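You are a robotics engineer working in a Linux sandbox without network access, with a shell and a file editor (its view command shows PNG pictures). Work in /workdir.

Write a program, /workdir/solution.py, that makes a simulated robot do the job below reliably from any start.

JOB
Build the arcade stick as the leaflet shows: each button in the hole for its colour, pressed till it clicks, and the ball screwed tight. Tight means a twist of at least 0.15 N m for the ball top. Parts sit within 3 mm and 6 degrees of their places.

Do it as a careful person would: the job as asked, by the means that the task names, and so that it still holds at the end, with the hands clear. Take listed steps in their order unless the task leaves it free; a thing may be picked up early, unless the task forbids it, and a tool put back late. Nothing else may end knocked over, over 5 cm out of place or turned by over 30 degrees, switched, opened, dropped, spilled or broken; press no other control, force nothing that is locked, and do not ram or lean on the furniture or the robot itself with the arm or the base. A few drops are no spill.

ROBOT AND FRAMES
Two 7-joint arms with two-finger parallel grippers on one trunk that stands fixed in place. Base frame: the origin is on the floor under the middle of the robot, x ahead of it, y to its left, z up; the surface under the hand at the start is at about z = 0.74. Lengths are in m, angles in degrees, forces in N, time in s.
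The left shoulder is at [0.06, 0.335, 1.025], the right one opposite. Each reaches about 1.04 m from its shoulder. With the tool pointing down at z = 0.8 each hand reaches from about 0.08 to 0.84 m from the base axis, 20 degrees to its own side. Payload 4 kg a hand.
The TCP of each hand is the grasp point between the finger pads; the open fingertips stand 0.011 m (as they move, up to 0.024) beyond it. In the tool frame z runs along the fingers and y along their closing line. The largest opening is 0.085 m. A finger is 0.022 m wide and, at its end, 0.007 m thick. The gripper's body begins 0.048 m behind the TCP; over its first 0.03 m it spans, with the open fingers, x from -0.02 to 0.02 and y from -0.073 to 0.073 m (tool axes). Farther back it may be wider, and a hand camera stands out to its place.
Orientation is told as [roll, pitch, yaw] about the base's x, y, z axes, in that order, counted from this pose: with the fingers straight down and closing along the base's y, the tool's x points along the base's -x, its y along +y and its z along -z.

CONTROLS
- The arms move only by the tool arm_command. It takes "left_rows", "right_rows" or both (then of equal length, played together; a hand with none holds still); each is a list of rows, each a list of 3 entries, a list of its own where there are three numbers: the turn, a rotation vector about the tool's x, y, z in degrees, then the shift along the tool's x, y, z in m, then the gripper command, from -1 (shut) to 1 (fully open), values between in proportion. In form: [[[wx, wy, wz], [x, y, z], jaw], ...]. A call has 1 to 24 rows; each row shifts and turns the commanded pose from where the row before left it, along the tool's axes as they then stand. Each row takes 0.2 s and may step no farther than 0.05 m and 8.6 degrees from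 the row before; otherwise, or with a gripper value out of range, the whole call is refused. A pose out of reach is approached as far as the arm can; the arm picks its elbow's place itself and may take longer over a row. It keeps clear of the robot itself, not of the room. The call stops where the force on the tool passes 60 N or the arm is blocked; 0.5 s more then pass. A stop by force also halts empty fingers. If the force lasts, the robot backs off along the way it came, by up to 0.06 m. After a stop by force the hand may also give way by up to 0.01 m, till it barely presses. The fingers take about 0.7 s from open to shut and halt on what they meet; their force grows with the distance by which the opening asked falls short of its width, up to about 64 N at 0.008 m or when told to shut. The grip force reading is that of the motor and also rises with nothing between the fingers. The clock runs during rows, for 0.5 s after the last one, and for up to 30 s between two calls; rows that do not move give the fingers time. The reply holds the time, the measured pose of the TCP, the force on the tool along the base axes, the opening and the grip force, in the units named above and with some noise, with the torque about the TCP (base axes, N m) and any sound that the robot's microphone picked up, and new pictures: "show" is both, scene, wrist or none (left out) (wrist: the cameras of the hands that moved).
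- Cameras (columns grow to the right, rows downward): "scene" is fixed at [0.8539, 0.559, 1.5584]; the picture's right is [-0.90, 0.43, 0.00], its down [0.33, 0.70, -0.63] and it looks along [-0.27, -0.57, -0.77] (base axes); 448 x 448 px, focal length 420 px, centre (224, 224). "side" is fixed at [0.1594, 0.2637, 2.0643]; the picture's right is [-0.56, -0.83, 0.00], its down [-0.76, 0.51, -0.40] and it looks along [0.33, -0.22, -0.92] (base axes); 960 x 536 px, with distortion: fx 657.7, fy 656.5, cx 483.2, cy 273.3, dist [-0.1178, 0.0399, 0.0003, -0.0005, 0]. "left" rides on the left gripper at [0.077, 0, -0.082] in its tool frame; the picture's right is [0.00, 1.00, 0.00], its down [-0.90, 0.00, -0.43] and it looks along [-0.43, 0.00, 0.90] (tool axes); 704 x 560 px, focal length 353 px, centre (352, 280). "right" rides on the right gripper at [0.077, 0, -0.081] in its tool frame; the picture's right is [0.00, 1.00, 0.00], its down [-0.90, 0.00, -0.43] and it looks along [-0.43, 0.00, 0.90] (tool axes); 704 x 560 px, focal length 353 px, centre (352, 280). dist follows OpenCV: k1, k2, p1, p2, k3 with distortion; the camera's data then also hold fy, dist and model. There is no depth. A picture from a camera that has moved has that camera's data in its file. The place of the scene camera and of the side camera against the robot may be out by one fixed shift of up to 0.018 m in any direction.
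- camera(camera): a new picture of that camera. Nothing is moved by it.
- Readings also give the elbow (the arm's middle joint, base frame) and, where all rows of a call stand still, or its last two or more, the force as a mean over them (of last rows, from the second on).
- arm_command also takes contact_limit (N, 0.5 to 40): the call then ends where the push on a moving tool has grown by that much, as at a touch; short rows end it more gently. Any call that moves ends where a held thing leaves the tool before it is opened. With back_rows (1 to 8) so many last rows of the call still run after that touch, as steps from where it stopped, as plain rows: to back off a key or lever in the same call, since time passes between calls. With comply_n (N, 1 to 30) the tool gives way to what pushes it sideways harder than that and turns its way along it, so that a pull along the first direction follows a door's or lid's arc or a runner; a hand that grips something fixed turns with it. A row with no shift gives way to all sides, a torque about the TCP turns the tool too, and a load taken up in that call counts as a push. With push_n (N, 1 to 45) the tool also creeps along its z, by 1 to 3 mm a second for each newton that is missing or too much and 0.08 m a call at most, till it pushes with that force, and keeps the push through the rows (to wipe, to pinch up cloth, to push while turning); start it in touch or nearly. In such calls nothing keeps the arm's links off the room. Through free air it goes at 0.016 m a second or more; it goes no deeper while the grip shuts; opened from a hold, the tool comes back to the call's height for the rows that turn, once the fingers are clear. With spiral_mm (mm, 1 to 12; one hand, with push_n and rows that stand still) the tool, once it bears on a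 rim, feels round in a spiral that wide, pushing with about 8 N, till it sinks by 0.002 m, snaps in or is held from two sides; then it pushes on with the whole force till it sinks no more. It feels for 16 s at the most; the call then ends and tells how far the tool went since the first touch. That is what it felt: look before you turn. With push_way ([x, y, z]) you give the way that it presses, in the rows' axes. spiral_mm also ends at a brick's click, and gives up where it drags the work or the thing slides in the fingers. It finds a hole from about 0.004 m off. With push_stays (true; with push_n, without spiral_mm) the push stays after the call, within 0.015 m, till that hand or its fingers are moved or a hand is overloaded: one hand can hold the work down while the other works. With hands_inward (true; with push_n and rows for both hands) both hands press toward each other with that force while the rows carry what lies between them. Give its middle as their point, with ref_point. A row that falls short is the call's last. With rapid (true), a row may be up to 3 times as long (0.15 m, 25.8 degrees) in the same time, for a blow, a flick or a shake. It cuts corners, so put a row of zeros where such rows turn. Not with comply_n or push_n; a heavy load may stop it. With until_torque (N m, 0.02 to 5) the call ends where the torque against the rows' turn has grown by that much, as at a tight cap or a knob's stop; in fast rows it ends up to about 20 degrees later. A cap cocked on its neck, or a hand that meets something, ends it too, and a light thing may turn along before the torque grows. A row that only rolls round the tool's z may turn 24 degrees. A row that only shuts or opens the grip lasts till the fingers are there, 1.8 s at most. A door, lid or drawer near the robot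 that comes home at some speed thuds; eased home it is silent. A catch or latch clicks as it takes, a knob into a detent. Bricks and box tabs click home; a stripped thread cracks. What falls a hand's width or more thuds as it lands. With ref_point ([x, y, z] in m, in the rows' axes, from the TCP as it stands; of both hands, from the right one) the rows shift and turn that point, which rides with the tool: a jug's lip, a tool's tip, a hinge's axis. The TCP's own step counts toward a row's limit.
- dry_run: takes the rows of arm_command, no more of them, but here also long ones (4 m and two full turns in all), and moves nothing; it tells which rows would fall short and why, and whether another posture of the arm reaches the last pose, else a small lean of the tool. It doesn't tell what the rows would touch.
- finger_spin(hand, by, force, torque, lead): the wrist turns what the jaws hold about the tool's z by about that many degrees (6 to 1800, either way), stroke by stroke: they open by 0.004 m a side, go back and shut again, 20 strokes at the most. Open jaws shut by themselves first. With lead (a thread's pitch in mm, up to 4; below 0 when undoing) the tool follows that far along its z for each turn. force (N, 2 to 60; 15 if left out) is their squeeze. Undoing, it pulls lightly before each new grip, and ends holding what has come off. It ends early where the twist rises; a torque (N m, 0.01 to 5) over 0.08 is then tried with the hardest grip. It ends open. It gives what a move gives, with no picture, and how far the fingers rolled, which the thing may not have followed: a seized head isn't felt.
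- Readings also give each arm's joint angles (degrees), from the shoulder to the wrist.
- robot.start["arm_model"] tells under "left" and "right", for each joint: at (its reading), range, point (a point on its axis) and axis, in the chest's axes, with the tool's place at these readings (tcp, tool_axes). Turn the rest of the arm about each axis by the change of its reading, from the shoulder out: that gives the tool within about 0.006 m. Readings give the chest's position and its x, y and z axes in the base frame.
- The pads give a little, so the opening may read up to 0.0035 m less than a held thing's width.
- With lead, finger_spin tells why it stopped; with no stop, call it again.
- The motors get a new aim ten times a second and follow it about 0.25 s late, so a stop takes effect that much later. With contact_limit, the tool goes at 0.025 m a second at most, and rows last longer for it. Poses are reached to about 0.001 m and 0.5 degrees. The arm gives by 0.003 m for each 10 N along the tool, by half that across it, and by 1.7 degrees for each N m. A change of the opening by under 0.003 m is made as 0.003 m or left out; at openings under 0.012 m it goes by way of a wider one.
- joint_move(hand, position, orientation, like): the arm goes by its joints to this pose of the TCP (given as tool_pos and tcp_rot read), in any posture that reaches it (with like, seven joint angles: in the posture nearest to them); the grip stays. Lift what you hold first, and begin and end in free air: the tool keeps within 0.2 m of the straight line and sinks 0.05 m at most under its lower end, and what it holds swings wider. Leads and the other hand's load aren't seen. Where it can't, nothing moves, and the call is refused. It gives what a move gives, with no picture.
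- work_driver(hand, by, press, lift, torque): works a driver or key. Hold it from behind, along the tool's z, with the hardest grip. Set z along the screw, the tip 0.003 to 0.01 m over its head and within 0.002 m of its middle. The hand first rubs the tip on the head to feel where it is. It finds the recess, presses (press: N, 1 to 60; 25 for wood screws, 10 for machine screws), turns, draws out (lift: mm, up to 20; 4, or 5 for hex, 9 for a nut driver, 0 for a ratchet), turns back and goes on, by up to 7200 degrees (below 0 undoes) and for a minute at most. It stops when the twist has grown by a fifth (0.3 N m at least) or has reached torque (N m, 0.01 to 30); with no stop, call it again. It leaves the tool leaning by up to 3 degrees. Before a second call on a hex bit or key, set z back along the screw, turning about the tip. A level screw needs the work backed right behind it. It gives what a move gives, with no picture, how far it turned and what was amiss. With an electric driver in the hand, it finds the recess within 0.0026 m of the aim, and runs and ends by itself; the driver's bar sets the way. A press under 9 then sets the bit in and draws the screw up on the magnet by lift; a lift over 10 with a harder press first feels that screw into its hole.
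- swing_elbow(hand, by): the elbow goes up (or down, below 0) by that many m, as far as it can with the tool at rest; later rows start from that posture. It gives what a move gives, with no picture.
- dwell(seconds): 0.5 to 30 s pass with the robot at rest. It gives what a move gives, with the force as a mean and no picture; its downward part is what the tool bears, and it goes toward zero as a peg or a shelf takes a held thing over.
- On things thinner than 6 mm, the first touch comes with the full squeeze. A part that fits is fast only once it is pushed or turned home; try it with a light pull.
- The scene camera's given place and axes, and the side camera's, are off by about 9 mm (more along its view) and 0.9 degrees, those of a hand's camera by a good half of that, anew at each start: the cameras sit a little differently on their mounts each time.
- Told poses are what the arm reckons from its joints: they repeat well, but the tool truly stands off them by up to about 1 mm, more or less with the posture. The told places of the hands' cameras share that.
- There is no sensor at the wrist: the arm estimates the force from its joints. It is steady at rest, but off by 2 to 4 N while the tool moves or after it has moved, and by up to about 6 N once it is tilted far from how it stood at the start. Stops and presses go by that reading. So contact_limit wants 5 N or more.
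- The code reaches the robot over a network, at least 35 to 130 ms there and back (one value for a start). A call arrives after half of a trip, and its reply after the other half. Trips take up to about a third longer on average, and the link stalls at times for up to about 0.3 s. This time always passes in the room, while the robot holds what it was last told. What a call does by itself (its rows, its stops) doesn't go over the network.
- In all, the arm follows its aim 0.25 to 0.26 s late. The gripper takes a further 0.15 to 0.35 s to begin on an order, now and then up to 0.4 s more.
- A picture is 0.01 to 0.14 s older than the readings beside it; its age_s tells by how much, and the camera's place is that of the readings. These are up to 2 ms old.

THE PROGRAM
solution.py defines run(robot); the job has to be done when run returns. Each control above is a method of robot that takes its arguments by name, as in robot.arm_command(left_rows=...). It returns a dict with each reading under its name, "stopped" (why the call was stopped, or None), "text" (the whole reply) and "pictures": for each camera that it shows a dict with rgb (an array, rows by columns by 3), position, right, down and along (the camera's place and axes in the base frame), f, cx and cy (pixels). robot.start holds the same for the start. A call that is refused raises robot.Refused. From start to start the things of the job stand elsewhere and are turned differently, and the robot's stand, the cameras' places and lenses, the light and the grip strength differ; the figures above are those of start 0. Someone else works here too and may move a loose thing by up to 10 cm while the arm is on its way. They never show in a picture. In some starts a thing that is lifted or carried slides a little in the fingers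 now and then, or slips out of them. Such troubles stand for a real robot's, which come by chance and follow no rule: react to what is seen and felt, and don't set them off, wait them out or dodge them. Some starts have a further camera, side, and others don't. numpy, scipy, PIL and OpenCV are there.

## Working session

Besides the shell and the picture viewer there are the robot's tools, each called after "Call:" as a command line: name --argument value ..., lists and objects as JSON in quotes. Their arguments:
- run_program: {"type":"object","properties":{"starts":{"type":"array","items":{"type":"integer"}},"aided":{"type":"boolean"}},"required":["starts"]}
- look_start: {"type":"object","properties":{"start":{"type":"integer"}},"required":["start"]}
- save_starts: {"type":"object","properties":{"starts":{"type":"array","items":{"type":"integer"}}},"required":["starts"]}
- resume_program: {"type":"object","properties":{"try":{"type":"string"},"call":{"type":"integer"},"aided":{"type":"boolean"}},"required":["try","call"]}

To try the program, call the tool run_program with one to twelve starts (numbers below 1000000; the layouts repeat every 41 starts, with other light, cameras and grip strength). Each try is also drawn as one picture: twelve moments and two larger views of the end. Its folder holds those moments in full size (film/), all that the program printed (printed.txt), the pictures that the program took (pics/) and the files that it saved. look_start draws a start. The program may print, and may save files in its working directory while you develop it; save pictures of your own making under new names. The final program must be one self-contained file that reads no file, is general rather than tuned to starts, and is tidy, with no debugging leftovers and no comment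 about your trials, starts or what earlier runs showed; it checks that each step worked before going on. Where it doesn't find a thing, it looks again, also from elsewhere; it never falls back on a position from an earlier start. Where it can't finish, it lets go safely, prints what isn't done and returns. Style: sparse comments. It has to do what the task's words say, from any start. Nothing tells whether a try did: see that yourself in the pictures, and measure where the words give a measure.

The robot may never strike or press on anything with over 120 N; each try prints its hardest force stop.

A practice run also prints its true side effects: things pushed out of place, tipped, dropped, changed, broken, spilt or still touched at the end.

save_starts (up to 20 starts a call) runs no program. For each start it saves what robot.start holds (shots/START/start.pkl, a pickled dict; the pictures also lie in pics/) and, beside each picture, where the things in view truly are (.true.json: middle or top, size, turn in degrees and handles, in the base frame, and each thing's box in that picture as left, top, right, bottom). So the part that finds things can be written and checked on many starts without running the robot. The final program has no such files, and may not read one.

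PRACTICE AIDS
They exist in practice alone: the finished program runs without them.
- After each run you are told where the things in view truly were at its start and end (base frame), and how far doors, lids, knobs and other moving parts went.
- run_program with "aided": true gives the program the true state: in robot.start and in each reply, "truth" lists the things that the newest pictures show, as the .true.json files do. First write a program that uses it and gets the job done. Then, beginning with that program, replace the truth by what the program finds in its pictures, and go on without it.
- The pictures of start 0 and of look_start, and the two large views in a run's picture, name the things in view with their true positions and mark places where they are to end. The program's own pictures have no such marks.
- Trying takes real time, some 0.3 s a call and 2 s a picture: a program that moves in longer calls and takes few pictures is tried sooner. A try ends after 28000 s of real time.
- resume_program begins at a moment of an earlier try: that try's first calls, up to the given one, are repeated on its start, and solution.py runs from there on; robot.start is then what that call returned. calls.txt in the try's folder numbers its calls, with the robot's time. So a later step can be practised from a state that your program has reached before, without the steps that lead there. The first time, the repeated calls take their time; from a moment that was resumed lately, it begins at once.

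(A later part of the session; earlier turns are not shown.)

Call:
run_program --starts '[41000,41125,41252,41384,41509,41636,41760,41885,42011,42138,42263,42389]'

```text
start 41000: the program ran to its end; ended at 917 s after 660 calls; force stops 0; side effects: none; picture: runs/052_start41000/film.png
truly, at the start (base frame, m): arcade stick middle [0.602, 0.032, 0.785], turned 15.0 degrees; shaft sleeve middle [0.657, 0.409, 0.757], turned 90.0 degrees; dust washer middle [0.657, 0.349, 0.757], turned 90.0 degrees; arcade button middle [0.607, -0.298, 0.758], turned -103.0 degrees; arcade button middle [0.55, -0.175, 0.758], turned 90.0 degrees; arcade button middle [0.681, -0.162, 0.758], turned -158.0 degrees; arcade button middle [0.55, -0.24, 0.758], turned 90.0 degrees; arcade button middle [0.55, -0.305, 0.758], turned 90.0 degrees; arcade button middle [0.618, -0.209, 0.758], turned -133.0 degrees; arcade button middle [0.683, -0.313, 0.758], turned -15.0 degrees; arcade button middle [0.68, -0.24, 0.758], turned 90.0 degrees; small arcade button middle [0.577, 0.412, 0.758], turned 90.0 degrees; small arcade button middle [0.619, 0.276, 0.758], turned 9.0 degrees; ball top middle [0.682, 0.293, 0.76], turned 7.0 degrees; button tray middle [0.615, -0.24, 0.744], turned -90.0 degrees; bottom letter boxes door middle [0.547, -0.556, 1.07], turned to 0.0 degrees (shut 0.0, open 105.0)
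truly, at the end (base frame, m): arcade stick middle [0.602, 0.032, 0.785], turned 15.0 degrees; shaft sleeve middle [0.521, -0.001, 0.808], turned 46.0 degrees; dust washer middle [0.521, -0.002, 0.796], turned 55.0 degrees; arcade button middle [0.597, 0.035, 0.791], turned -73.0 degrees; arcade button middle [0.703, 0.031, 0.791], turned 102.0 degrees; arcade button middle [0.603, -0.004, 0.791], turned -142.0 degrees; arcade button middle [0.632, 0.018, 0.791], turned 111.0 degrees; arcade button middle [0.661, 0.066, 0.791], turned 121.0 degrees; arcade button middle [0.697, 0.069, 0.791], turned -114.0 degrees; arcade button middle [0.667, 0.027, 0.791], turned 14.0 degrees; arcade button middle [0.626, 0.057, 0.791], turned 113.0 degrees; small arcade button middle [0.469, 0.074, 0.791], turned 49.0 degrees; small arcade button middle [0.508, 0.084, 0.791], turned -11.0 degrees; ball top middle [0.52, -0.001, 0.838], turned -60.0 degrees; bottom letter boxes door middle [0.547, -0.556, 1.07], turned to 0.0 degrees (shut 0.0, open 105.0); network plug middle [0.566, -0.388, 0.746], turned 90.0 degrees
truly, parts that move: bottom letter boxes door turns from 0 (shut) to 105 (open) degrees: 0 at the start, 0 to 0 on the way, 0 at the end

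start 41125: the program ran to its end; ended at 854 s after 659 calls; force stops 0; side effects: none; picture: runs/052_start41125/film.png
truly, at the start (base frame, m): arcade stick middle [0.747, -0.005, 0.785], turned -90.0 degrees; shaft sleeve middle [0.745, 0.355, 0.757], turned 90.0 degrees; dust washer middle [0.745, 0.295, 0.757], turned 90.0 degrees; arcade button middle [0.776, -0.354, 0.758], turned 38.0 degrees; arcade button middle [0.65, -0.225, 0.758], turned 90.0 degrees; arcade button middle [0.77, -0.206, 0.758], turned -166.0 degrees; arcade button middle [0.65, -0.29, 0.758], turned 90.0 degrees; arcade button middle [0.65, -0.355, 0.758], turned 90.0 degrees; arcade button middle [0.715, -0.29, 0.758], turned 90.0 degrees; arcade button middle [0.707, -0.215, 0.758], turned 11.0 degrees; arcade button middle [0.793, -0.269, 0.758], turned 108.0 degrees; small arcade button middle [0.665, 0.358, 0.758], turned 90.0 degrees; small arcade button middle [0.696, 0.29, 0.758], turned -167.0 degrees; ball top middle [0.661, 0.216, 0.761], turned 111.0 degrees; lever parts tray middle [0.705, 0.3, 0.75], turned -90.0 degrees; button tray middle [0.715, -0.29, 0.744], turned -90.0 degrees
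truly, at the end (base frame, m): arcade stick middle [0.747, -0.005, 0.785], turned -90.0 degrees; shaft sleeve middle [0.736, 0.083, 0.808], turned 71.0 degrees; dust washer middle [0.736, 0.082, 0.796], turned 72.0 degrees; arcade button middle [0.726, -0.066, 0.791], turned 14.0 degrees; arcade button middle [0.72, -0.102, 0.791], turned 44.0 degrees; arcade button middle [0.712, 0.003, 0.791], turned -148.0 degrees; arcade button middle [0.759, -0.106, 0.791], turned 58.0 degrees; arcade button middle [0.765, -0.07, 0.791], turned 74.0 degrees; arcade button middle [0.726, -0.03, 0.791], turned 91.0 degrees; arcade button middle [0.751, -0.001, 0.791], turned 26.0 degrees; arcade button middle [0.765, -0.034, 0.791], turned 105.0 degrees; small arcade button middle [0.821, 0.113, 0.791], turned 70.0 degrees; small arcade button middle [0.821, 0.073, 0.791], turned 175.0 degrees; ball top middle [0.735, 0.083, 0.838], turned 72.0 degrees; bottom letter boxes door middle [0.647, -0.606, 1.07], turned to 0.0 degrees (shut 0.0, open 105.0); network plug middle [0.666, -0.438, 0.746], turned 90.0 degrees
truly, parts that move: bottom letter boxes door turns from 0 (shut) to 105 (open) degrees: 0 at the start, 0 to 0 on the way, 0 at the end

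start 41252: the program ran to its end; ended at 881 s after 664 calls; force stops 0; side effects: none; picture: runs/052_start41252/film.png
truly, at the start (base frame, m): arcade stick middle [0.58, 0.115, 0.785], turned -93.0 degrees; shaft sleeve middle [0.642, 0.454, 0.757], turned 88.0 degrees; dust washer middle [0.64, 0.394, 0.757], turned 88.0 degrees; arcade button middle [0.684, -0.237, 0.758], turned -2.0 degrees; arcade button middle [0.618, -0.264, 0.758], turned 54.0 degrees; arcade button middle [0.565, -0.137, 0.758], turned 169.0 degrees; arcade button middle [0.55, -0.19, 0.758], turned 90.0 degrees; arcade button middle [0.55, -0.255, 0.758], turned 90.0 degrees; arcade button middle [0.615, -0.19, 0.758], turned 90.0 degrees; arcade button middle [0.615, -0.125, 0.758], turned 90.0 degrees; arcade button middle [0.68, -0.19, 0.758], turned 90.0 degrees; small arcade button middle [0.562, 0.46, 0.758], turned 88.0 degrees; small arcade button middle [0.655, 0.336, 0.758], turned 5.0 degrees; ball top middle [0.578, 0.341, 0.76], turned 88.0 degrees; bottom letter boxes door middle [0.547, -0.506, 1.07], turned to 0.0 degrees (shut 0.0, open 105.0); lever parts tray middle [0.6, 0.401, 0.75], turned -92.0 degrees
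truly, at the end (base frame, m): arcade stick middle [0.58, 0.116, 0.785], turned -93.0 degrees; shaft sleeve middle [0.573, 0.204, 0.808], turned 83.0 degrees; dust washer middle [0.572, 0.204, 0.796], turned 68.0 degrees; arcade button middle [0.556, 0.056, 0.791], turned -12.0 degrees; arcade button middle [0.596, 0.086, 0.791], turned 29.0 degrees; arcade button middle [0.545, 0.125, 0.791], turned -128.0 degrees; arcade button middle [0.557, 0.092, 0.791], turned 82.0 degrees; arcade button middle [0.594, 0.05, 0.791], turned 44.0 degrees; arcade button middle [0.587, 0.014, 0.791], turned 28.0 degrees; arcade button middle [0.584, 0.119, 0.791], turned 113.0 degrees; arcade button middle [0.548, 0.02, 0.791], turned 43.0 degrees; small arcade button middle [0.66, 0.23, 0.791], turned 64.0 degrees; small arcade button middle [0.658, 0.19, 0.791], turned -6.0 degrees; ball top middle [0.572, 0.204, 0.838], turned 44.0 degrees; bottom letter boxes door middle [0.547, -0.506, 1.07], turned to 0.0 degrees (shut 0.0, open 105.0); network plug middle [0.566, -0.382, 0.746], turned 90.0 degrees
truly, parts that move: bottom letter boxes door turns from 0 (shut) to 105 (open) degrees: 0 at the start, 0 to 0 on the way, 0 at the end
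The green button in hole 3: it is no longer where it was.

start 41384: the program ran to its end; ended at 852 s after 651 calls; force stops 0; side effects: none; picture: runs/052_start41384/film.png
truly, at the start (base frame, m): arcade stick middle [0.615, -0.003, 0.785], turned -169.0 degrees; shaft sleeve middle [0.675, 0.351, 0.757], turned 83.0 degrees; dust washer middle [0.668, 0.291, 0.757], turned 83.0 degrees; arcade button middle [0.609, -0.337, 0.758], turned 142.0 degrees; arcade button middle [0.55, -0.225, 0.758], turned 90.0 degrees; arcade button middle [0.68, -0.225, 0.758], turned 90.0 degrees; arcade button middle [0.55, -0.29, 0.758], turned 90.0 degrees; arcade button middle [0.55, -0.355, 0.758], turned 90.0 degrees; arcade button middle [0.699, -0.301, 0.758], turned 165.0 degrees; arcade button middle [0.615, -0.225, 0.758], turned 90.0 degrees; arcade button middle [0.701, -0.374, 0.758], turned -169.0 degrees; small arcade button middle [0.596, 0.363, 0.758], turned 83.0 degrees; small arcade button middle [0.613, 0.301, 0.758], turned -109.0 degrees; ball top middle [0.586, 0.251, 0.76], turned -112.0 degrees; button tray middle [0.615, -0.29, 0.744], turned -90.0 degrees; network plug middle [0.566, -0.438, 0.746], turned 90.0 degrees
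truly, at the end (base frame, m): arcade stick middle [0.616, -0.003, 0.785], turned -169.0 degrees; shaft sleeve middle [0.7, 0.025, 0.808], turned 57.0 degrees; dust washer middle [0.7, 0.025, 0.796], turned 63.0 degrees; arcade button middle [0.62, -0.007, 0.791], turned 173.0 degrees; arcade button middle [0.591, -0.027, 0.791], turned 108.0 degrees; arcade button middle [0.617, 0.033, 0.791], turned 109.0 degrees; arcade button middle [0.519, -0.035, 0.791], turned 117.0 degrees; arcade button middle [0.555, -0.034, 0.791], turned 123.0 degrees; arcade button middle [0.587, 0.012, 0.791], turned -170.0 degrees; arcade button middle [0.552, 0.005, 0.791], turned 110.0 degrees; arcade button middle [0.515, 0.004, 0.791], turned -138.0 degrees; small arcade button middle [0.746, -0.053, 0.791], turned 52.0 degrees; small arcade button middle [0.707, -0.061, 0.791], turned -137.0 degrees; ball top middle [0.699, 0.026, 0.838], turned -156.0 degrees; bottom letter boxes door middle [0.547, -0.606, 1.07], turned to 0.0 degrees (shut 0.0, open 105.0); network plug middle [0.566, -0.438, 0.746], turned 90.0 degrees
truly, parts that move: bottom letter boxes door turns from 0 (shut) to 105 (open) degrees: 0 at the start, 0 to 0 on the way, 0 at the end

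start 41509: the program ran to its end; ended at 843 s after 685 calls; force stops 0; side effects: none; picture: runs/052_start41509/film.png
truly, at the start (base frame, m): arcade stick middle [0.655, 0.105, 0.785], turned 25.0 degrees; shaft sleeve middle [0.754, 0.459, 0.757], turned 89.0 degrees; dust washer middle [0.753, 0.399, 0.757], turned 89.0 degrees; arcade button middle [0.733, -0.252, 0.758], turned -71.0 degrees; arcade button middle [0.702, -0.102, 0.758], turned 143.0 degrees; arcade button middle [0.803, -0.11, 0.758], turned -170.0 degrees; arcade button middle [0.65, -0.19, 0.758], turned 90.0 degrees; arcade button middle [0.66, -0.247, 0.758], turned 123.0 degrees; arcade button middle [0.794, -0.274, 0.758], turned 152.0 degrees; arcade button middle [0.727, -0.165, 0.758], turned -72.0 degrees; arcade button middle [0.797, -0.172, 0.758], turned -49.0 degrees; small arcade button middle [0.674, 0.463, 0.758], turned 89.0 degrees; small arcade button middle [0.673, 0.407, 0.758], turned 89.0 degrees; ball top middle [0.678, 0.353, 0.76], turned -161.0 degrees; bottom letter boxes door middle [0.647, -0.506, 1.07], turned to 0.0 degrees (shut 0.0, open 105.0); lever parts tray middle [0.713, 0.405, 0.75], turned -91.0 degrees
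truly, at the end (base frame, m): arcade stick middle [0.655, 0.105, 0.785], turned 25.0 degrees; shaft sleeve middle [0.581, 0.056, 0.808], turned 46.0 degrees; dust washer middle [0.581, 0.056, 0.796], turned 63.0 degrees; arcade button middle [0.719, 0.112, 0.791], turned -73.0 degrees; arcade button middle [0.673, 0.133, 0.791], turned 160.0 degrees; arcade button middle [0.706, 0.149, 0.791], turned -152.0 degrees; arcade button middle [0.741, 0.159, 0.791], turned 113.0 degrees; arcade button middle [0.662, 0.07, 0.791], turned 114.0 degrees; arcade button middle [0.686, 0.096, 0.791], turned -176.0 degrees; arcade button middle [0.649, 0.107, 0.791], turned -48.0 degrees; arcade button middle [0.754, 0.122, 0.791], turned -50.0 degrees; small arcade button middle [0.516, 0.121, 0.791], turned 55.0 degrees; small arcade button middle [0.553, 0.138, 0.791], turned 56.0 degrees; ball top middle [0.58, 0.056, 0.838], turned 130.0 degrees; bottom letter boxes door middle [0.647, -0.506, 1.07], turned to 0.0 degrees (shut 0.0, open 105.0); network plug middle [0.666, -0.338, 0.746], turned 90.0 degrees
truly, parts that move: bottom letter boxes door turns from 0 (shut) to 105 (open) degrees: 0 at the start, 0 to 0 on the way, 0 at the end
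The blue button in hole 1: it is no longer where it was.

start 41636: the program ran to its end; ended at 1028 s after 777 calls; force stops 0; side effects: none; picture: runs/052_start41636/film.png
truly, at the start (base frame, m): arcade stick middle [0.564, 0.004, 0.785], turned 85.0 degrees; shaft sleeve middle [0.645, 0.355, 0.757], turned 90.0 degrees; dust washer middle [0.645, 0.295, 0.757], turned 90.0 degrees; arcade button middle [0.633, -0.349, 0.758], turned 90.0 degrees; arcade button middle [0.55, -0.225, 0.758], turned 90.0 degrees; arcade button middle [0.68, -0.225, 0.758], turned 90.0 degrees; arcade button middle [0.556, -0.284, 0.758], turned -164.0 degrees; arcade button middle [0.55, -0.355, 0.758], turned 90.0 degrees; arcade button middle [0.615, -0.29, 0.758], turned 90.0 degrees; arcade button middle [0.615, -0.225, 0.758], turned 90.0 degrees; arcade button middle [0.682, -0.355, 0.758], turned -104.0 degrees; small arcade button middle [0.565, 0.358, 0.758], turned 90.0 degrees; small arcade button middle [0.556, 0.313, 0.758], turned -160.0 degrees; ball top middle [0.651, 0.215, 0.761], turned 179.0 degrees; bottom letter boxes door middle [0.547, -0.606, 1.07], turned to 0.0 degrees (shut 0.0, open 105.0); network plug middle [0.566, -0.438, 0.746], turned 90.0 degrees
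truly, at the end (base frame, m): arcade stick middle [0.564, 0.004, 0.785], turned 85.0 degrees; shaft sleeve middle [0.568, -0.085, 0.808], turned 48.0 degrees; dust washer middle [0.568, -0.085, 0.796], turned 53.0 degrees; arcade button middle [0.559, 0.0, 0.791], turned 126.0 degrees; arcade button middle [0.548, 0.034, 0.791], turned 59.0 degrees; arcade button middle [0.552, 0.07, 0.791], turned 39.0 degrees; arcade button middle [0.561, 0.105, 0.791], turned 144.0 degrees; arcade button middle [0.598, -0.007, 0.791], turned 126.0 degrees; arcade button middle [0.587, 0.027, 0.791], turned 123.0 degrees; arcade button middle [0.59, 0.062, 0.791], turned 50.0 degrees; arcade button middle [0.599, 0.098, 0.791], turned -138.0 degrees; small arcade button middle [0.48, -0.107, 0.791], turned 58.0 degrees; small arcade button middle [0.483, -0.068, 0.791], turned 159.0 degrees; ball top middle [0.568, -0.085, 0.838], turned 116.0 degrees; bottom letter boxes door middle [0.547, -0.606, 1.07], turned to 0.0 degrees (shut 0.0, open 105.0); network plug middle [0.566, -0.438, 0.746], turned 90.0 degrees
truly, parts that move: bottom letter boxes door turns from 0 (shut) to 105 (open) degrees: 0 at the start, 0 to 0 on the way, 0 at the end
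The white small button in hole 9: it is not seen in its place.
The blue button in hole 1: it is no longer where it was.

start 41760: the program ran to its end; ended at 871 s after 650 calls; force stops 0; side effects: none; picture: runs/052_start41760/film.png
truly, at the start (base frame, m): arcade stick middle [0.652, 0.121, 0.785], turned -8.0 degrees; shaft sleeve middle [0.67, 0.459, 0.757], turned 94.0 degrees; dust washer middle [0.674, 0.399, 0.757], turned 94.0 degrees; arcade button middle [0.665, -0.255, 0.758], turned 90.0 degrees; arcade button middle [0.6, -0.125, 0.758], turned 90.0 degrees; arcade button middle [0.736, -0.141, 0.758], turned 175.0 degrees; arcade button middle [0.725, -0.264, 0.758], turned -18.0 degrees; arcade button middle [0.6, -0.255, 0.758], turned 90.0 degrees; arcade button middle [0.601, -0.204, 0.758], turned -90.0 degrees; arcade button middle [0.665, -0.125, 0.758], turned 90.0 degrees; arcade button middle [0.748, -0.199, 0.758], turned -41.0 degrees; small arcade button middle [0.59, 0.456, 0.758], turned 94.0 degrees; small arcade button middle [0.691, 0.337, 0.758], turned 133.0 degrees; ball top middle [0.627, 0.317, 0.76], turned 58.0 degrees; bottom letter boxes door middle [0.597, -0.506, 1.07], turned to 0.0 degrees (shut 0.0, open 105.0); button tray middle [0.665, -0.19, 0.744], turned -90.0 degrees
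truly, at the end (base frame, m): arcade stick middle [0.652, 0.121, 0.785], turned -8.0 degrees; shaft sleeve middle [0.564, 0.121, 0.808], turned 67.0 degrees; dust washer middle [0.564, 0.121, 0.796], turned 67.0 degrees; arcade button middle [0.649, 0.125, 0.791], turned 119.0 degrees; arcade button middle [0.684, 0.135, 0.791], turned 106.0 degrees; arcade button middle [0.719, 0.129, 0.791], turned -166.0 degrees; arcade button middle [0.754, 0.118, 0.791], turned 7.0 degrees; arcade button middle [0.639, 0.087, 0.791], turned 110.0 degrees; arcade button middle [0.674, 0.096, 0.791], turned -73.0 degrees; arcade button middle [0.71, 0.091, 0.791], turned 104.0 degrees; arcade button middle [0.745, 0.08, 0.791], turned -17.0 degrees; small arcade button middle [0.546, 0.211, 0.791], turned 68.0 degrees; small arcade button middle [0.586, 0.205, 0.791], turned 120.0 degrees; ball top middle [0.564, 0.122, 0.838], turned 6.0 degrees; bottom letter boxes door middle [0.597, -0.506, 1.07], turned to 0.0 degrees (shut 0.0, open 105.0); network plug middle [0.616, -0.338, 0.746], turned 90.0 degrees
truly, parts that move: bottom letter boxes door turns from 0 (shut) to 105 (open) degrees: 0 at the start, 0 to 0 on the way, 0 at the end

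start 41885: the program ran to its end; ended at 816 s after 652 calls; force stops 0; side effects: none; picture: runs/052_start41885/film.png
truly, at the start (base frame, m): arcade stick middle [0.687, 0.015, 0.785], turned -87.0 degrees; shaft sleeve middle [0.72, 0.354, 0.757], turned 94.0 degrees; dust washer middle [0.724, 0.294, 0.757], turned 94.0 degrees; arcade button middle [0.665, -0.355, 0.758], turned 90.0 degrees; arcade button middle [0.656, -0.213, 0.758], turned 86.0 degrees; arcade button middle [0.731, -0.342, 0.758], turned 94.0 degrees; arcade button middle [0.598, -0.257, 0.758], turned 4.0 degrees; arcade button middle [0.6, -0.355, 0.758], turned 90.0 degrees; arcade button middle [0.665, -0.29, 0.758], turned 90.0 degrees; arcade button middle [0.726, -0.216, 0.758], turned 146.0 degrees; arcade button middle [0.744, -0.286, 0.758], turned -51.0 degrees; small arcade button middle [0.64, 0.351, 0.758], turned 94.0 degrees; small arcade button middle [0.727, 0.241, 0.758], turned -137.0 degrees; ball top middle [0.649, 0.301, 0.76], turned -24.0 degrees; lever parts tray middle [0.684, 0.296, 0.75], turned -86.0 degrees; bottom letter boxes door middle [0.597, -0.606, 1.07], turned to 0.0 degrees (shut 0.0, open 105.0)
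truly, at the end (base frame, m): arcade stick middle [0.687, 0.015, 0.785], turned -87.0 degrees; shaft sleeve middle [0.67, 0.102, 0.808], turned 62.0 degrees; dust washer middle [0.67, 0.102, 0.796], turned 76.0 degrees; arcade button middle [0.67, -0.047, 0.791], turned 73.0 degrees; arcade button middle [0.707, -0.013, 0.791], turned 73.0 degrees; arcade button middle [0.652, 0.021, 0.791], turned 127.0 degrees; arcade button middle [0.705, -0.085, 0.791], turned -42.0 degrees; arcade button middle [0.709, -0.049, 0.791], turned 69.0 degrees; arcade button middle [0.667, -0.011, 0.791], turned 18.0 degrees; arcade button middle [0.691, 0.019, 0.791], turned 164.0 degrees; arcade button middle [0.666, -0.084, 0.791], turned -87.0 degrees; small arcade button middle [0.754, 0.137, 0.791], turned 59.0 degrees; small arcade button middle [0.756, 0.097, 0.791], turned -150.0 degrees; ball top middle [0.67, 0.102, 0.838], turned -77.0 degrees; bottom letter boxes door middle [0.597, -0.606, 1.07], turned to 0.0 degrees (shut 0.0, open 105.0); network plug middle [0.616, -0.438, 0.746], turned 90.0 degrees
truly, parts that move: bottom letter boxes door turns from 0 (shut) to 105 (open) degrees: 0 at the start, 0 to 0 on the way, 0 at the end

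start 42011: the program ran to its end; ended at 814 s after 654 calls; force stops 0; side effects: none; picture: runs/052_start42011/film.png
truly, at the start (base frame, m): arcade stick middle [0.608, 0.11, 0.785], turned 178.0 degrees; shaft sleeve middle [0.645, 0.455, 0.757], turned 90.0 degrees; dust washer middle [0.645, 0.395, 0.757], turned 90.0 degrees; arcade button middle [0.692, -0.264, 0.758], turned 41.0 degrees; arcade button middle [0.561, -0.109, 0.758], turned 63.0 degrees; arcade button middle [0.68, -0.125, 0.758], turned 90.0 degrees; arcade button middle [0.55, -0.19, 0.758], turned 90.0 degrees; arcade button middle [0.55, -0.255, 0.758], turned 90.0 degrees; arcade button middle [0.629, -0.256, 0.758], turned -161.0 degrees; arcade button middle [0.633, -0.109, 0.758], turned -88.0 degrees; arcade button middle [0.68, -0.19, 0.758], turned 90.0 degrees; small arcade button middle [0.565, 0.458, 0.758], turned 90.0 degrees; small arcade button middle [0.565, 0.402, 0.758], turned 90.0 degrees; ball top middle [0.658, 0.321, 0.76], turned -50.0 degrees; bottom letter boxes door middle [0.547, -0.506, 1.07], turned to 0.0 degrees (shut 0.0, open 105.0); network plug middle [0.566, -0.338, 0.746], turned 90.0 degrees
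truly, at the end (base frame, m): arcade stick middle [0.608, 0.11, 0.785], turned 178.0 degrees; shaft sleeve middle [0.696, 0.119, 0.808], turned 64.0 degrees; dust washer middle [0.696, 0.12, 0.796], turned 66.0 degrees; arcade button middle [0.612, 0.106, 0.791], turned 74.0 degrees; arcade button middle [0.579, 0.092, 0.791], turned 80.0 degrees; arcade button middle [0.543, 0.093, 0.791], turned 113.0 degrees; arcade button middle [0.584, 0.131, 0.791], turned 87.0 degrees; arcade button middle [0.617, 0.144, 0.791], turned 119.0 degrees; arcade button middle [0.507, 0.1, 0.791], turned -137.0 degrees; arcade button middle [0.548, 0.132, 0.791], turned -95.0 degrees; arcade button middle [0.512, 0.139, 0.791], turned 93.0 degrees; small arcade button middle [0.724, 0.032, 0.791], turned 51.0 degrees; small arcade button middle [0.684, 0.034, 0.791], turned 57.0 degrees; ball top middle [0.697, 0.119, 0.838], turned -97.0 degrees; bottom letter boxes door middle [0.547, -0.506, 1.07], turned to 0.0 degrees (shut 0.0, open 105.0); network plug middle [0.566, -0.338, 0.746], turned 90.0 degrees
truly, parts that move: bottom letter boxes door turns from 0 (shut) to 105 (open) degrees: 0 at the start, 0 to 0 on the way, 0 at the end
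The red button in hole 4: it is no longer where it was.

start 42138: the program ran to its end; ended at 846 s after 672 calls; force stops 0; side effects: none; picture: runs/052_start42138/film.png
truly, at the start (base frame, m): arcade stick middle [0.593, -0.024, 0.785], turned 168.0 degrees; shaft sleeve middle [0.651, 0.35, 0.757], turned 84.0 degrees; dust washer middle [0.644, 0.291, 0.757], turned 84.0 degrees; arcade button middle [0.615, -0.355, 0.758], turned 90.0 degrees; arcade button middle [0.55, -0.225, 0.758], turned 90.0 degrees; arcade button middle [0.68, -0.225, 0.758], turned 90.0 degrees; arcade button middle [0.6, -0.296, 0.758], turned -16.0 degrees; arcade button middle [0.552, -0.366, 0.758], turned -15.0 degrees; arcade button middle [0.687, -0.375, 0.758], turned -12.0 degrees; arcade button middle [0.626, -0.233, 0.758], turned -38.0 degrees; arcade button middle [0.68, -0.29, 0.758], turned 90.0 degrees; small arcade button middle [0.572, 0.362, 0.758], turned 84.0 degrees; small arcade button middle [0.565, 0.307, 0.758], turned 84.0 degrees; ball top middle [0.624, 0.217, 0.76], turned -41.0 degrees; bottom letter boxes door middle [0.547, -0.606, 1.07], turned to 0.0 degrees (shut 0.0, open 105.0); lever parts tray middle [0.605, 0.3, 0.75], turned -96.0 degrees
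truly, at the end (base frame, m): arcade stick middle [0.593, -0.024, 0.785], turned 168.0 degrees; shaft sleeve middle [0.682, -0.031, 0.808], turned 65.0 degrees; dust washer middle [0.682, -0.031, 0.796], turned 60.0 degrees; arcade button middle [0.538, 0.009, 0.791], turned 98.0 degrees; arcade button middle [0.561, -0.036, 0.791], turned 105.0 degrees; arcade button middle [0.526, -0.028, 0.791], turned 113.0 degrees; arcade button middle [0.492, -0.014, 0.791], turned 5.0 degrees; arcade button middle [0.609, 0.008, 0.791], turned -4.0 degrees; arcade button middle [0.573, 0.002, 0.791], turned -7.0 degrees; arcade button middle [0.596, -0.029, 0.791], turned -18.0 degrees; arcade button middle [0.504, 0.023, 0.791], turned 123.0 degrees; small arcade button middle [0.693, -0.122, 0.791], turned 46.0 degrees; small arcade button middle [0.654, -0.113, 0.791], turned 48.0 degrees; ball top middle [0.682, -0.032, 0.838], turned -92.0 degrees; bottom letter boxes door middle [0.547, -0.606, 1.07], turned to 0.0 degrees (shut 0.0, open 105.0); network plug middle [0.566, -0.438, 0.746], turned 90.0 degrees
truly, parts that move: bottom letter boxes door turns from 0 (shut) to 105 (open) degrees: 0 at the start, 0 to 0 on the way, 0 at the end

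start 42263: the program ran to its end; ended at 873 s after 659 calls; force stops 0; side effects: none; picture: runs/052_start42263/film.png
truly, at the start (base frame, m): arcade stick middle [0.691, 0.05, 0.785], turned -97.0 degrees; shaft sleeve middle [0.705, 0.406, 0.757], turned 88.0 degrees; dust washer middle [0.703, 0.346, 0.757], turned 88.0 degrees; arcade button middle [0.665, -0.305, 0.758], turned 90.0 degrees; arcade button middle [0.6, -0.175, 0.758], turned 90.0 degrees; arcade button middle [0.739, -0.151, 0.758], turned 171.0 degrees; arcade button middle [0.738, -0.285, 0.758], turned -91.0 degrees; arcade button middle [0.6, -0.305, 0.758], turned 90.0 degrees; arcade button middle [0.644, -0.25, 0.758], turned -45.0 degrees; arcade button middle [0.662, -0.165, 0.758], turned 13.0 degrees; arcade button middle [0.73, -0.24, 0.758], turned 90.0 degrees; small arcade button middle [0.626, 0.413, 0.758], turned 88.0 degrees; small arcade button middle [0.703, 0.27, 0.758], turned -51.0 degrees; ball top middle [0.641, 0.294, 0.76], turned 88.0 degrees; bottom letter boxes door middle [0.597, -0.556, 1.07], turned to 0.0 degrees (shut 0.0, open 105.0); network plug middle [0.616, -0.388, 0.746], turned 90.0 degrees
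truly, at the end (base frame, m): arcade stick middle [0.691, 0.05, 0.785], turned -97.0 degrees; shaft sleeve middle [0.69, 0.139, 0.808], turned 76.0 degrees; dust washer middle [0.69, 0.139, 0.796], turned 69.0 degrees; arcade button middle [0.662, -0.008, 0.791], turned 56.0 degrees; arcade button middle [0.705, 0.019, 0.791], turned 62.0 degrees; arcade button middle [0.657, 0.063, 0.791], turned -115.0 degrees; arcade button middle [0.667, 0.028, 0.791], turned -84.0 degrees; arcade button middle [0.7, -0.017, 0.791], turned 53.0 degrees; arcade button middle [0.69, -0.051, 0.791], turned -104.0 degrees; arcade button middle [0.695, 0.054, 0.791], turned 29.0 degrees; arcade button middle [0.651, -0.042, 0.791], turned 42.0 degrees; small arcade button middle [0.779, 0.158, 0.791], turned 67.0 degrees; small arcade button middle [0.774, 0.118, 0.791], turned -61.0 degrees; ball top middle [0.69, 0.139, 0.838], turned 46.0 degrees; bottom letter boxes door middle [0.597, -0.556, 1.07], turned to 0.0 degrees (shut 0.0, open 105.0); network plug middle [0.616, -0.388, 0.746], turned 90.0 degrees
truly, parts that move: bottom letter boxes door turns from 0 (shut) to 105 (open) degrees: 0 at the start, 0 to 0 on the way, 0 at the end

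start 42389: the program ran to its end; ended at 829 s after 661 calls; force stops 0; side effects: none; picture: runs/052_start42389/film.png
truly, at the start (base frame, m): arcade stick middle [0.546, 0.071, 0.785], turned -98.0 degrees; shaft sleeve middle [0.651, 0.408, 0.757], turned 88.0 degrees; dust washer middle [0.65, 0.348, 0.757], turned 88.0 degrees; arcade button middle [0.615, -0.305, 0.758], turned 90.0 degrees; arcade button middle [0.55, -0.175, 0.758], turned 90.0 degrees; arcade button middle [0.694, -0.195, 0.758], turned -136.0 degrees; arcade button middle [0.55, -0.24, 0.758], turned 90.0 degrees; arcade button middle [0.55, -0.305, 0.758], turned 90.0 degrees; arcade button middle [0.615, -0.24, 0.758], turned 90.0 degrees; arcade button middle [0.615, -0.175, 0.758], turned 90.0 degrees; arcade button middle [0.691, -0.322, 0.758], turned -139.0 degrees; small arcade button middle [0.571, 0.413, 0.758], turned 88.0 degrees; small arcade button middle [0.57, 0.357, 0.758], turned 88.0 degrees; ball top middle [0.588, 0.294, 0.76], turned 88.0 degrees; lever parts tray middle [0.61, 0.354, 0.75], turned -92.0 degrees; bottom letter boxes door middle [0.547, -0.556, 1.07], turned to 0.0 degrees (shut 0.0, open 105.0)
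truly, at the end (base frame, m): arcade stick middle [0.546, 0.071, 0.785], turned -98.0 degrees; shaft sleeve middle [0.547, 0.16, 0.808], turned 79.0 degrees; dust washer middle [0.547, 0.16, 0.796], turned 69.0 degrees; arcade button middle [0.55, 0.075, 0.791], turned 122.0 degrees; arcade button middle [0.505, -0.021, 0.791], turned 33.0 degrees; arcade button middle [0.512, 0.084, 0.791], turned -104.0 degrees; arcade button middle [0.521, 0.05, 0.791], turned 79.0 degrees; arcade button middle [0.554, 0.004, 0.791], turned 46.0 degrees; arcade button middle [0.543, -0.03, 0.791], turned 28.0 degrees; arcade button middle [0.516, 0.014, 0.791], turned 42.0 degrees; arcade button middle [0.559, 0.04, 0.791], turned -156.0 degrees; small arcade button middle [0.636, 0.178, 0.791], turned 64.0 degrees; small arcade button middle [0.63, 0.138, 0.791], turned 68.0 degrees; ball top middle [0.546, 0.16, 0.838], turned 43.0 degrees; bottom letter boxes door middle [0.547, -0.556, 1.07], turned to 0.0 degrees (shut 0.0, open 105.0); network plug middle [0.566, -0.388, 0.746], turned 90.0 degrees
truly, parts that move: bottom letter boxes door turns from 0 (shut) to 105 (open) degrees: 0 at the start, 0 to 0 on the way, 0 at the end
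The orange small button in hole 10: it is no longer where it was.
```

```bash
cd /workdir; cat tmp/lastpics.py; python3 tmp/lastpics.py 052; ls runs/052_start41636/pics | grep png | head -45 | paste - - - - - - - - -
```

```text
import sys,glob,cv2,numpy as np
run=sys.argv[1]
tiles=[]
for d in sorted(glob.glob(f'runs/{run}_start*')):
    f=sorted(glob.glob(d+'/pics/*_'+(sys.argv[2] if len(sys.argv)>2 else 'left')+'.png'))[-1]
    im=cv2.imread(f); im=cv2.resize(im,(470,374),interpolation=cv2.INTER_AREA)
    cv2.putText(im,d.split('start')[1],(5,22),0,0.8,(0,255,255),2)
    tiles.append(im)
while len(tiles)%4: tiles.append(np.zeros_like(tiles[0]))
cv2.imwrite('tmp/a.png',np.vstack([np.hstack(tiles[i:i+4]) for i in range(0,len(tiles),4)]))
000_left.png	000_right.png	000_scene.png	000_side.png	013_left.png	017_left.png	020_left.png	024_left.png	028_left.png
031_left.png	036_left.png	041_left.png	044_left.png	051_left.png	055_left.png	058_left.png	062_left.png	072_left.png
075_left.png	082_left.png	088_left.png	095_left.png	099_left.png	103_left.png	106_left.png	110_left.png	113_left.png
117_left.png	120_left.png	124_left.png	129_left.png	133_left.png	137_left.png	140_left.png	144_left.png	149_left.png
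152_left.png	156_left.png	174_left.png	178_left.png	183_left.png	188_left.png	191_left.png	200_left.png	203_left.png
```

```bash
cd /workdir && cp tmp/a.png tmp/end_left.png && python3 tmp/lastpics.py 052 right && cp tmp/a.png tmp/end_right.png && python3 - <<'E'
from PIL import Image, ImageDraw
d='runs/052_start41636/pics/'
ns=['062','072','075','082','088','095','099','103','106','110','113','117']
m=Image.new('RGB',(1600,954))
for k,n in enumerate(ns):
    i=Image.open(d+n+'_left.png').resize((400,318),Image.LANCZOS); ImageDraw.Draw(i).text((5,5),n,fill='yellow'); m.paste(i,((k%4)*400,(k//4)*318))
m.save('tmp/m_white.png')
E
```

```text
(no output)
```

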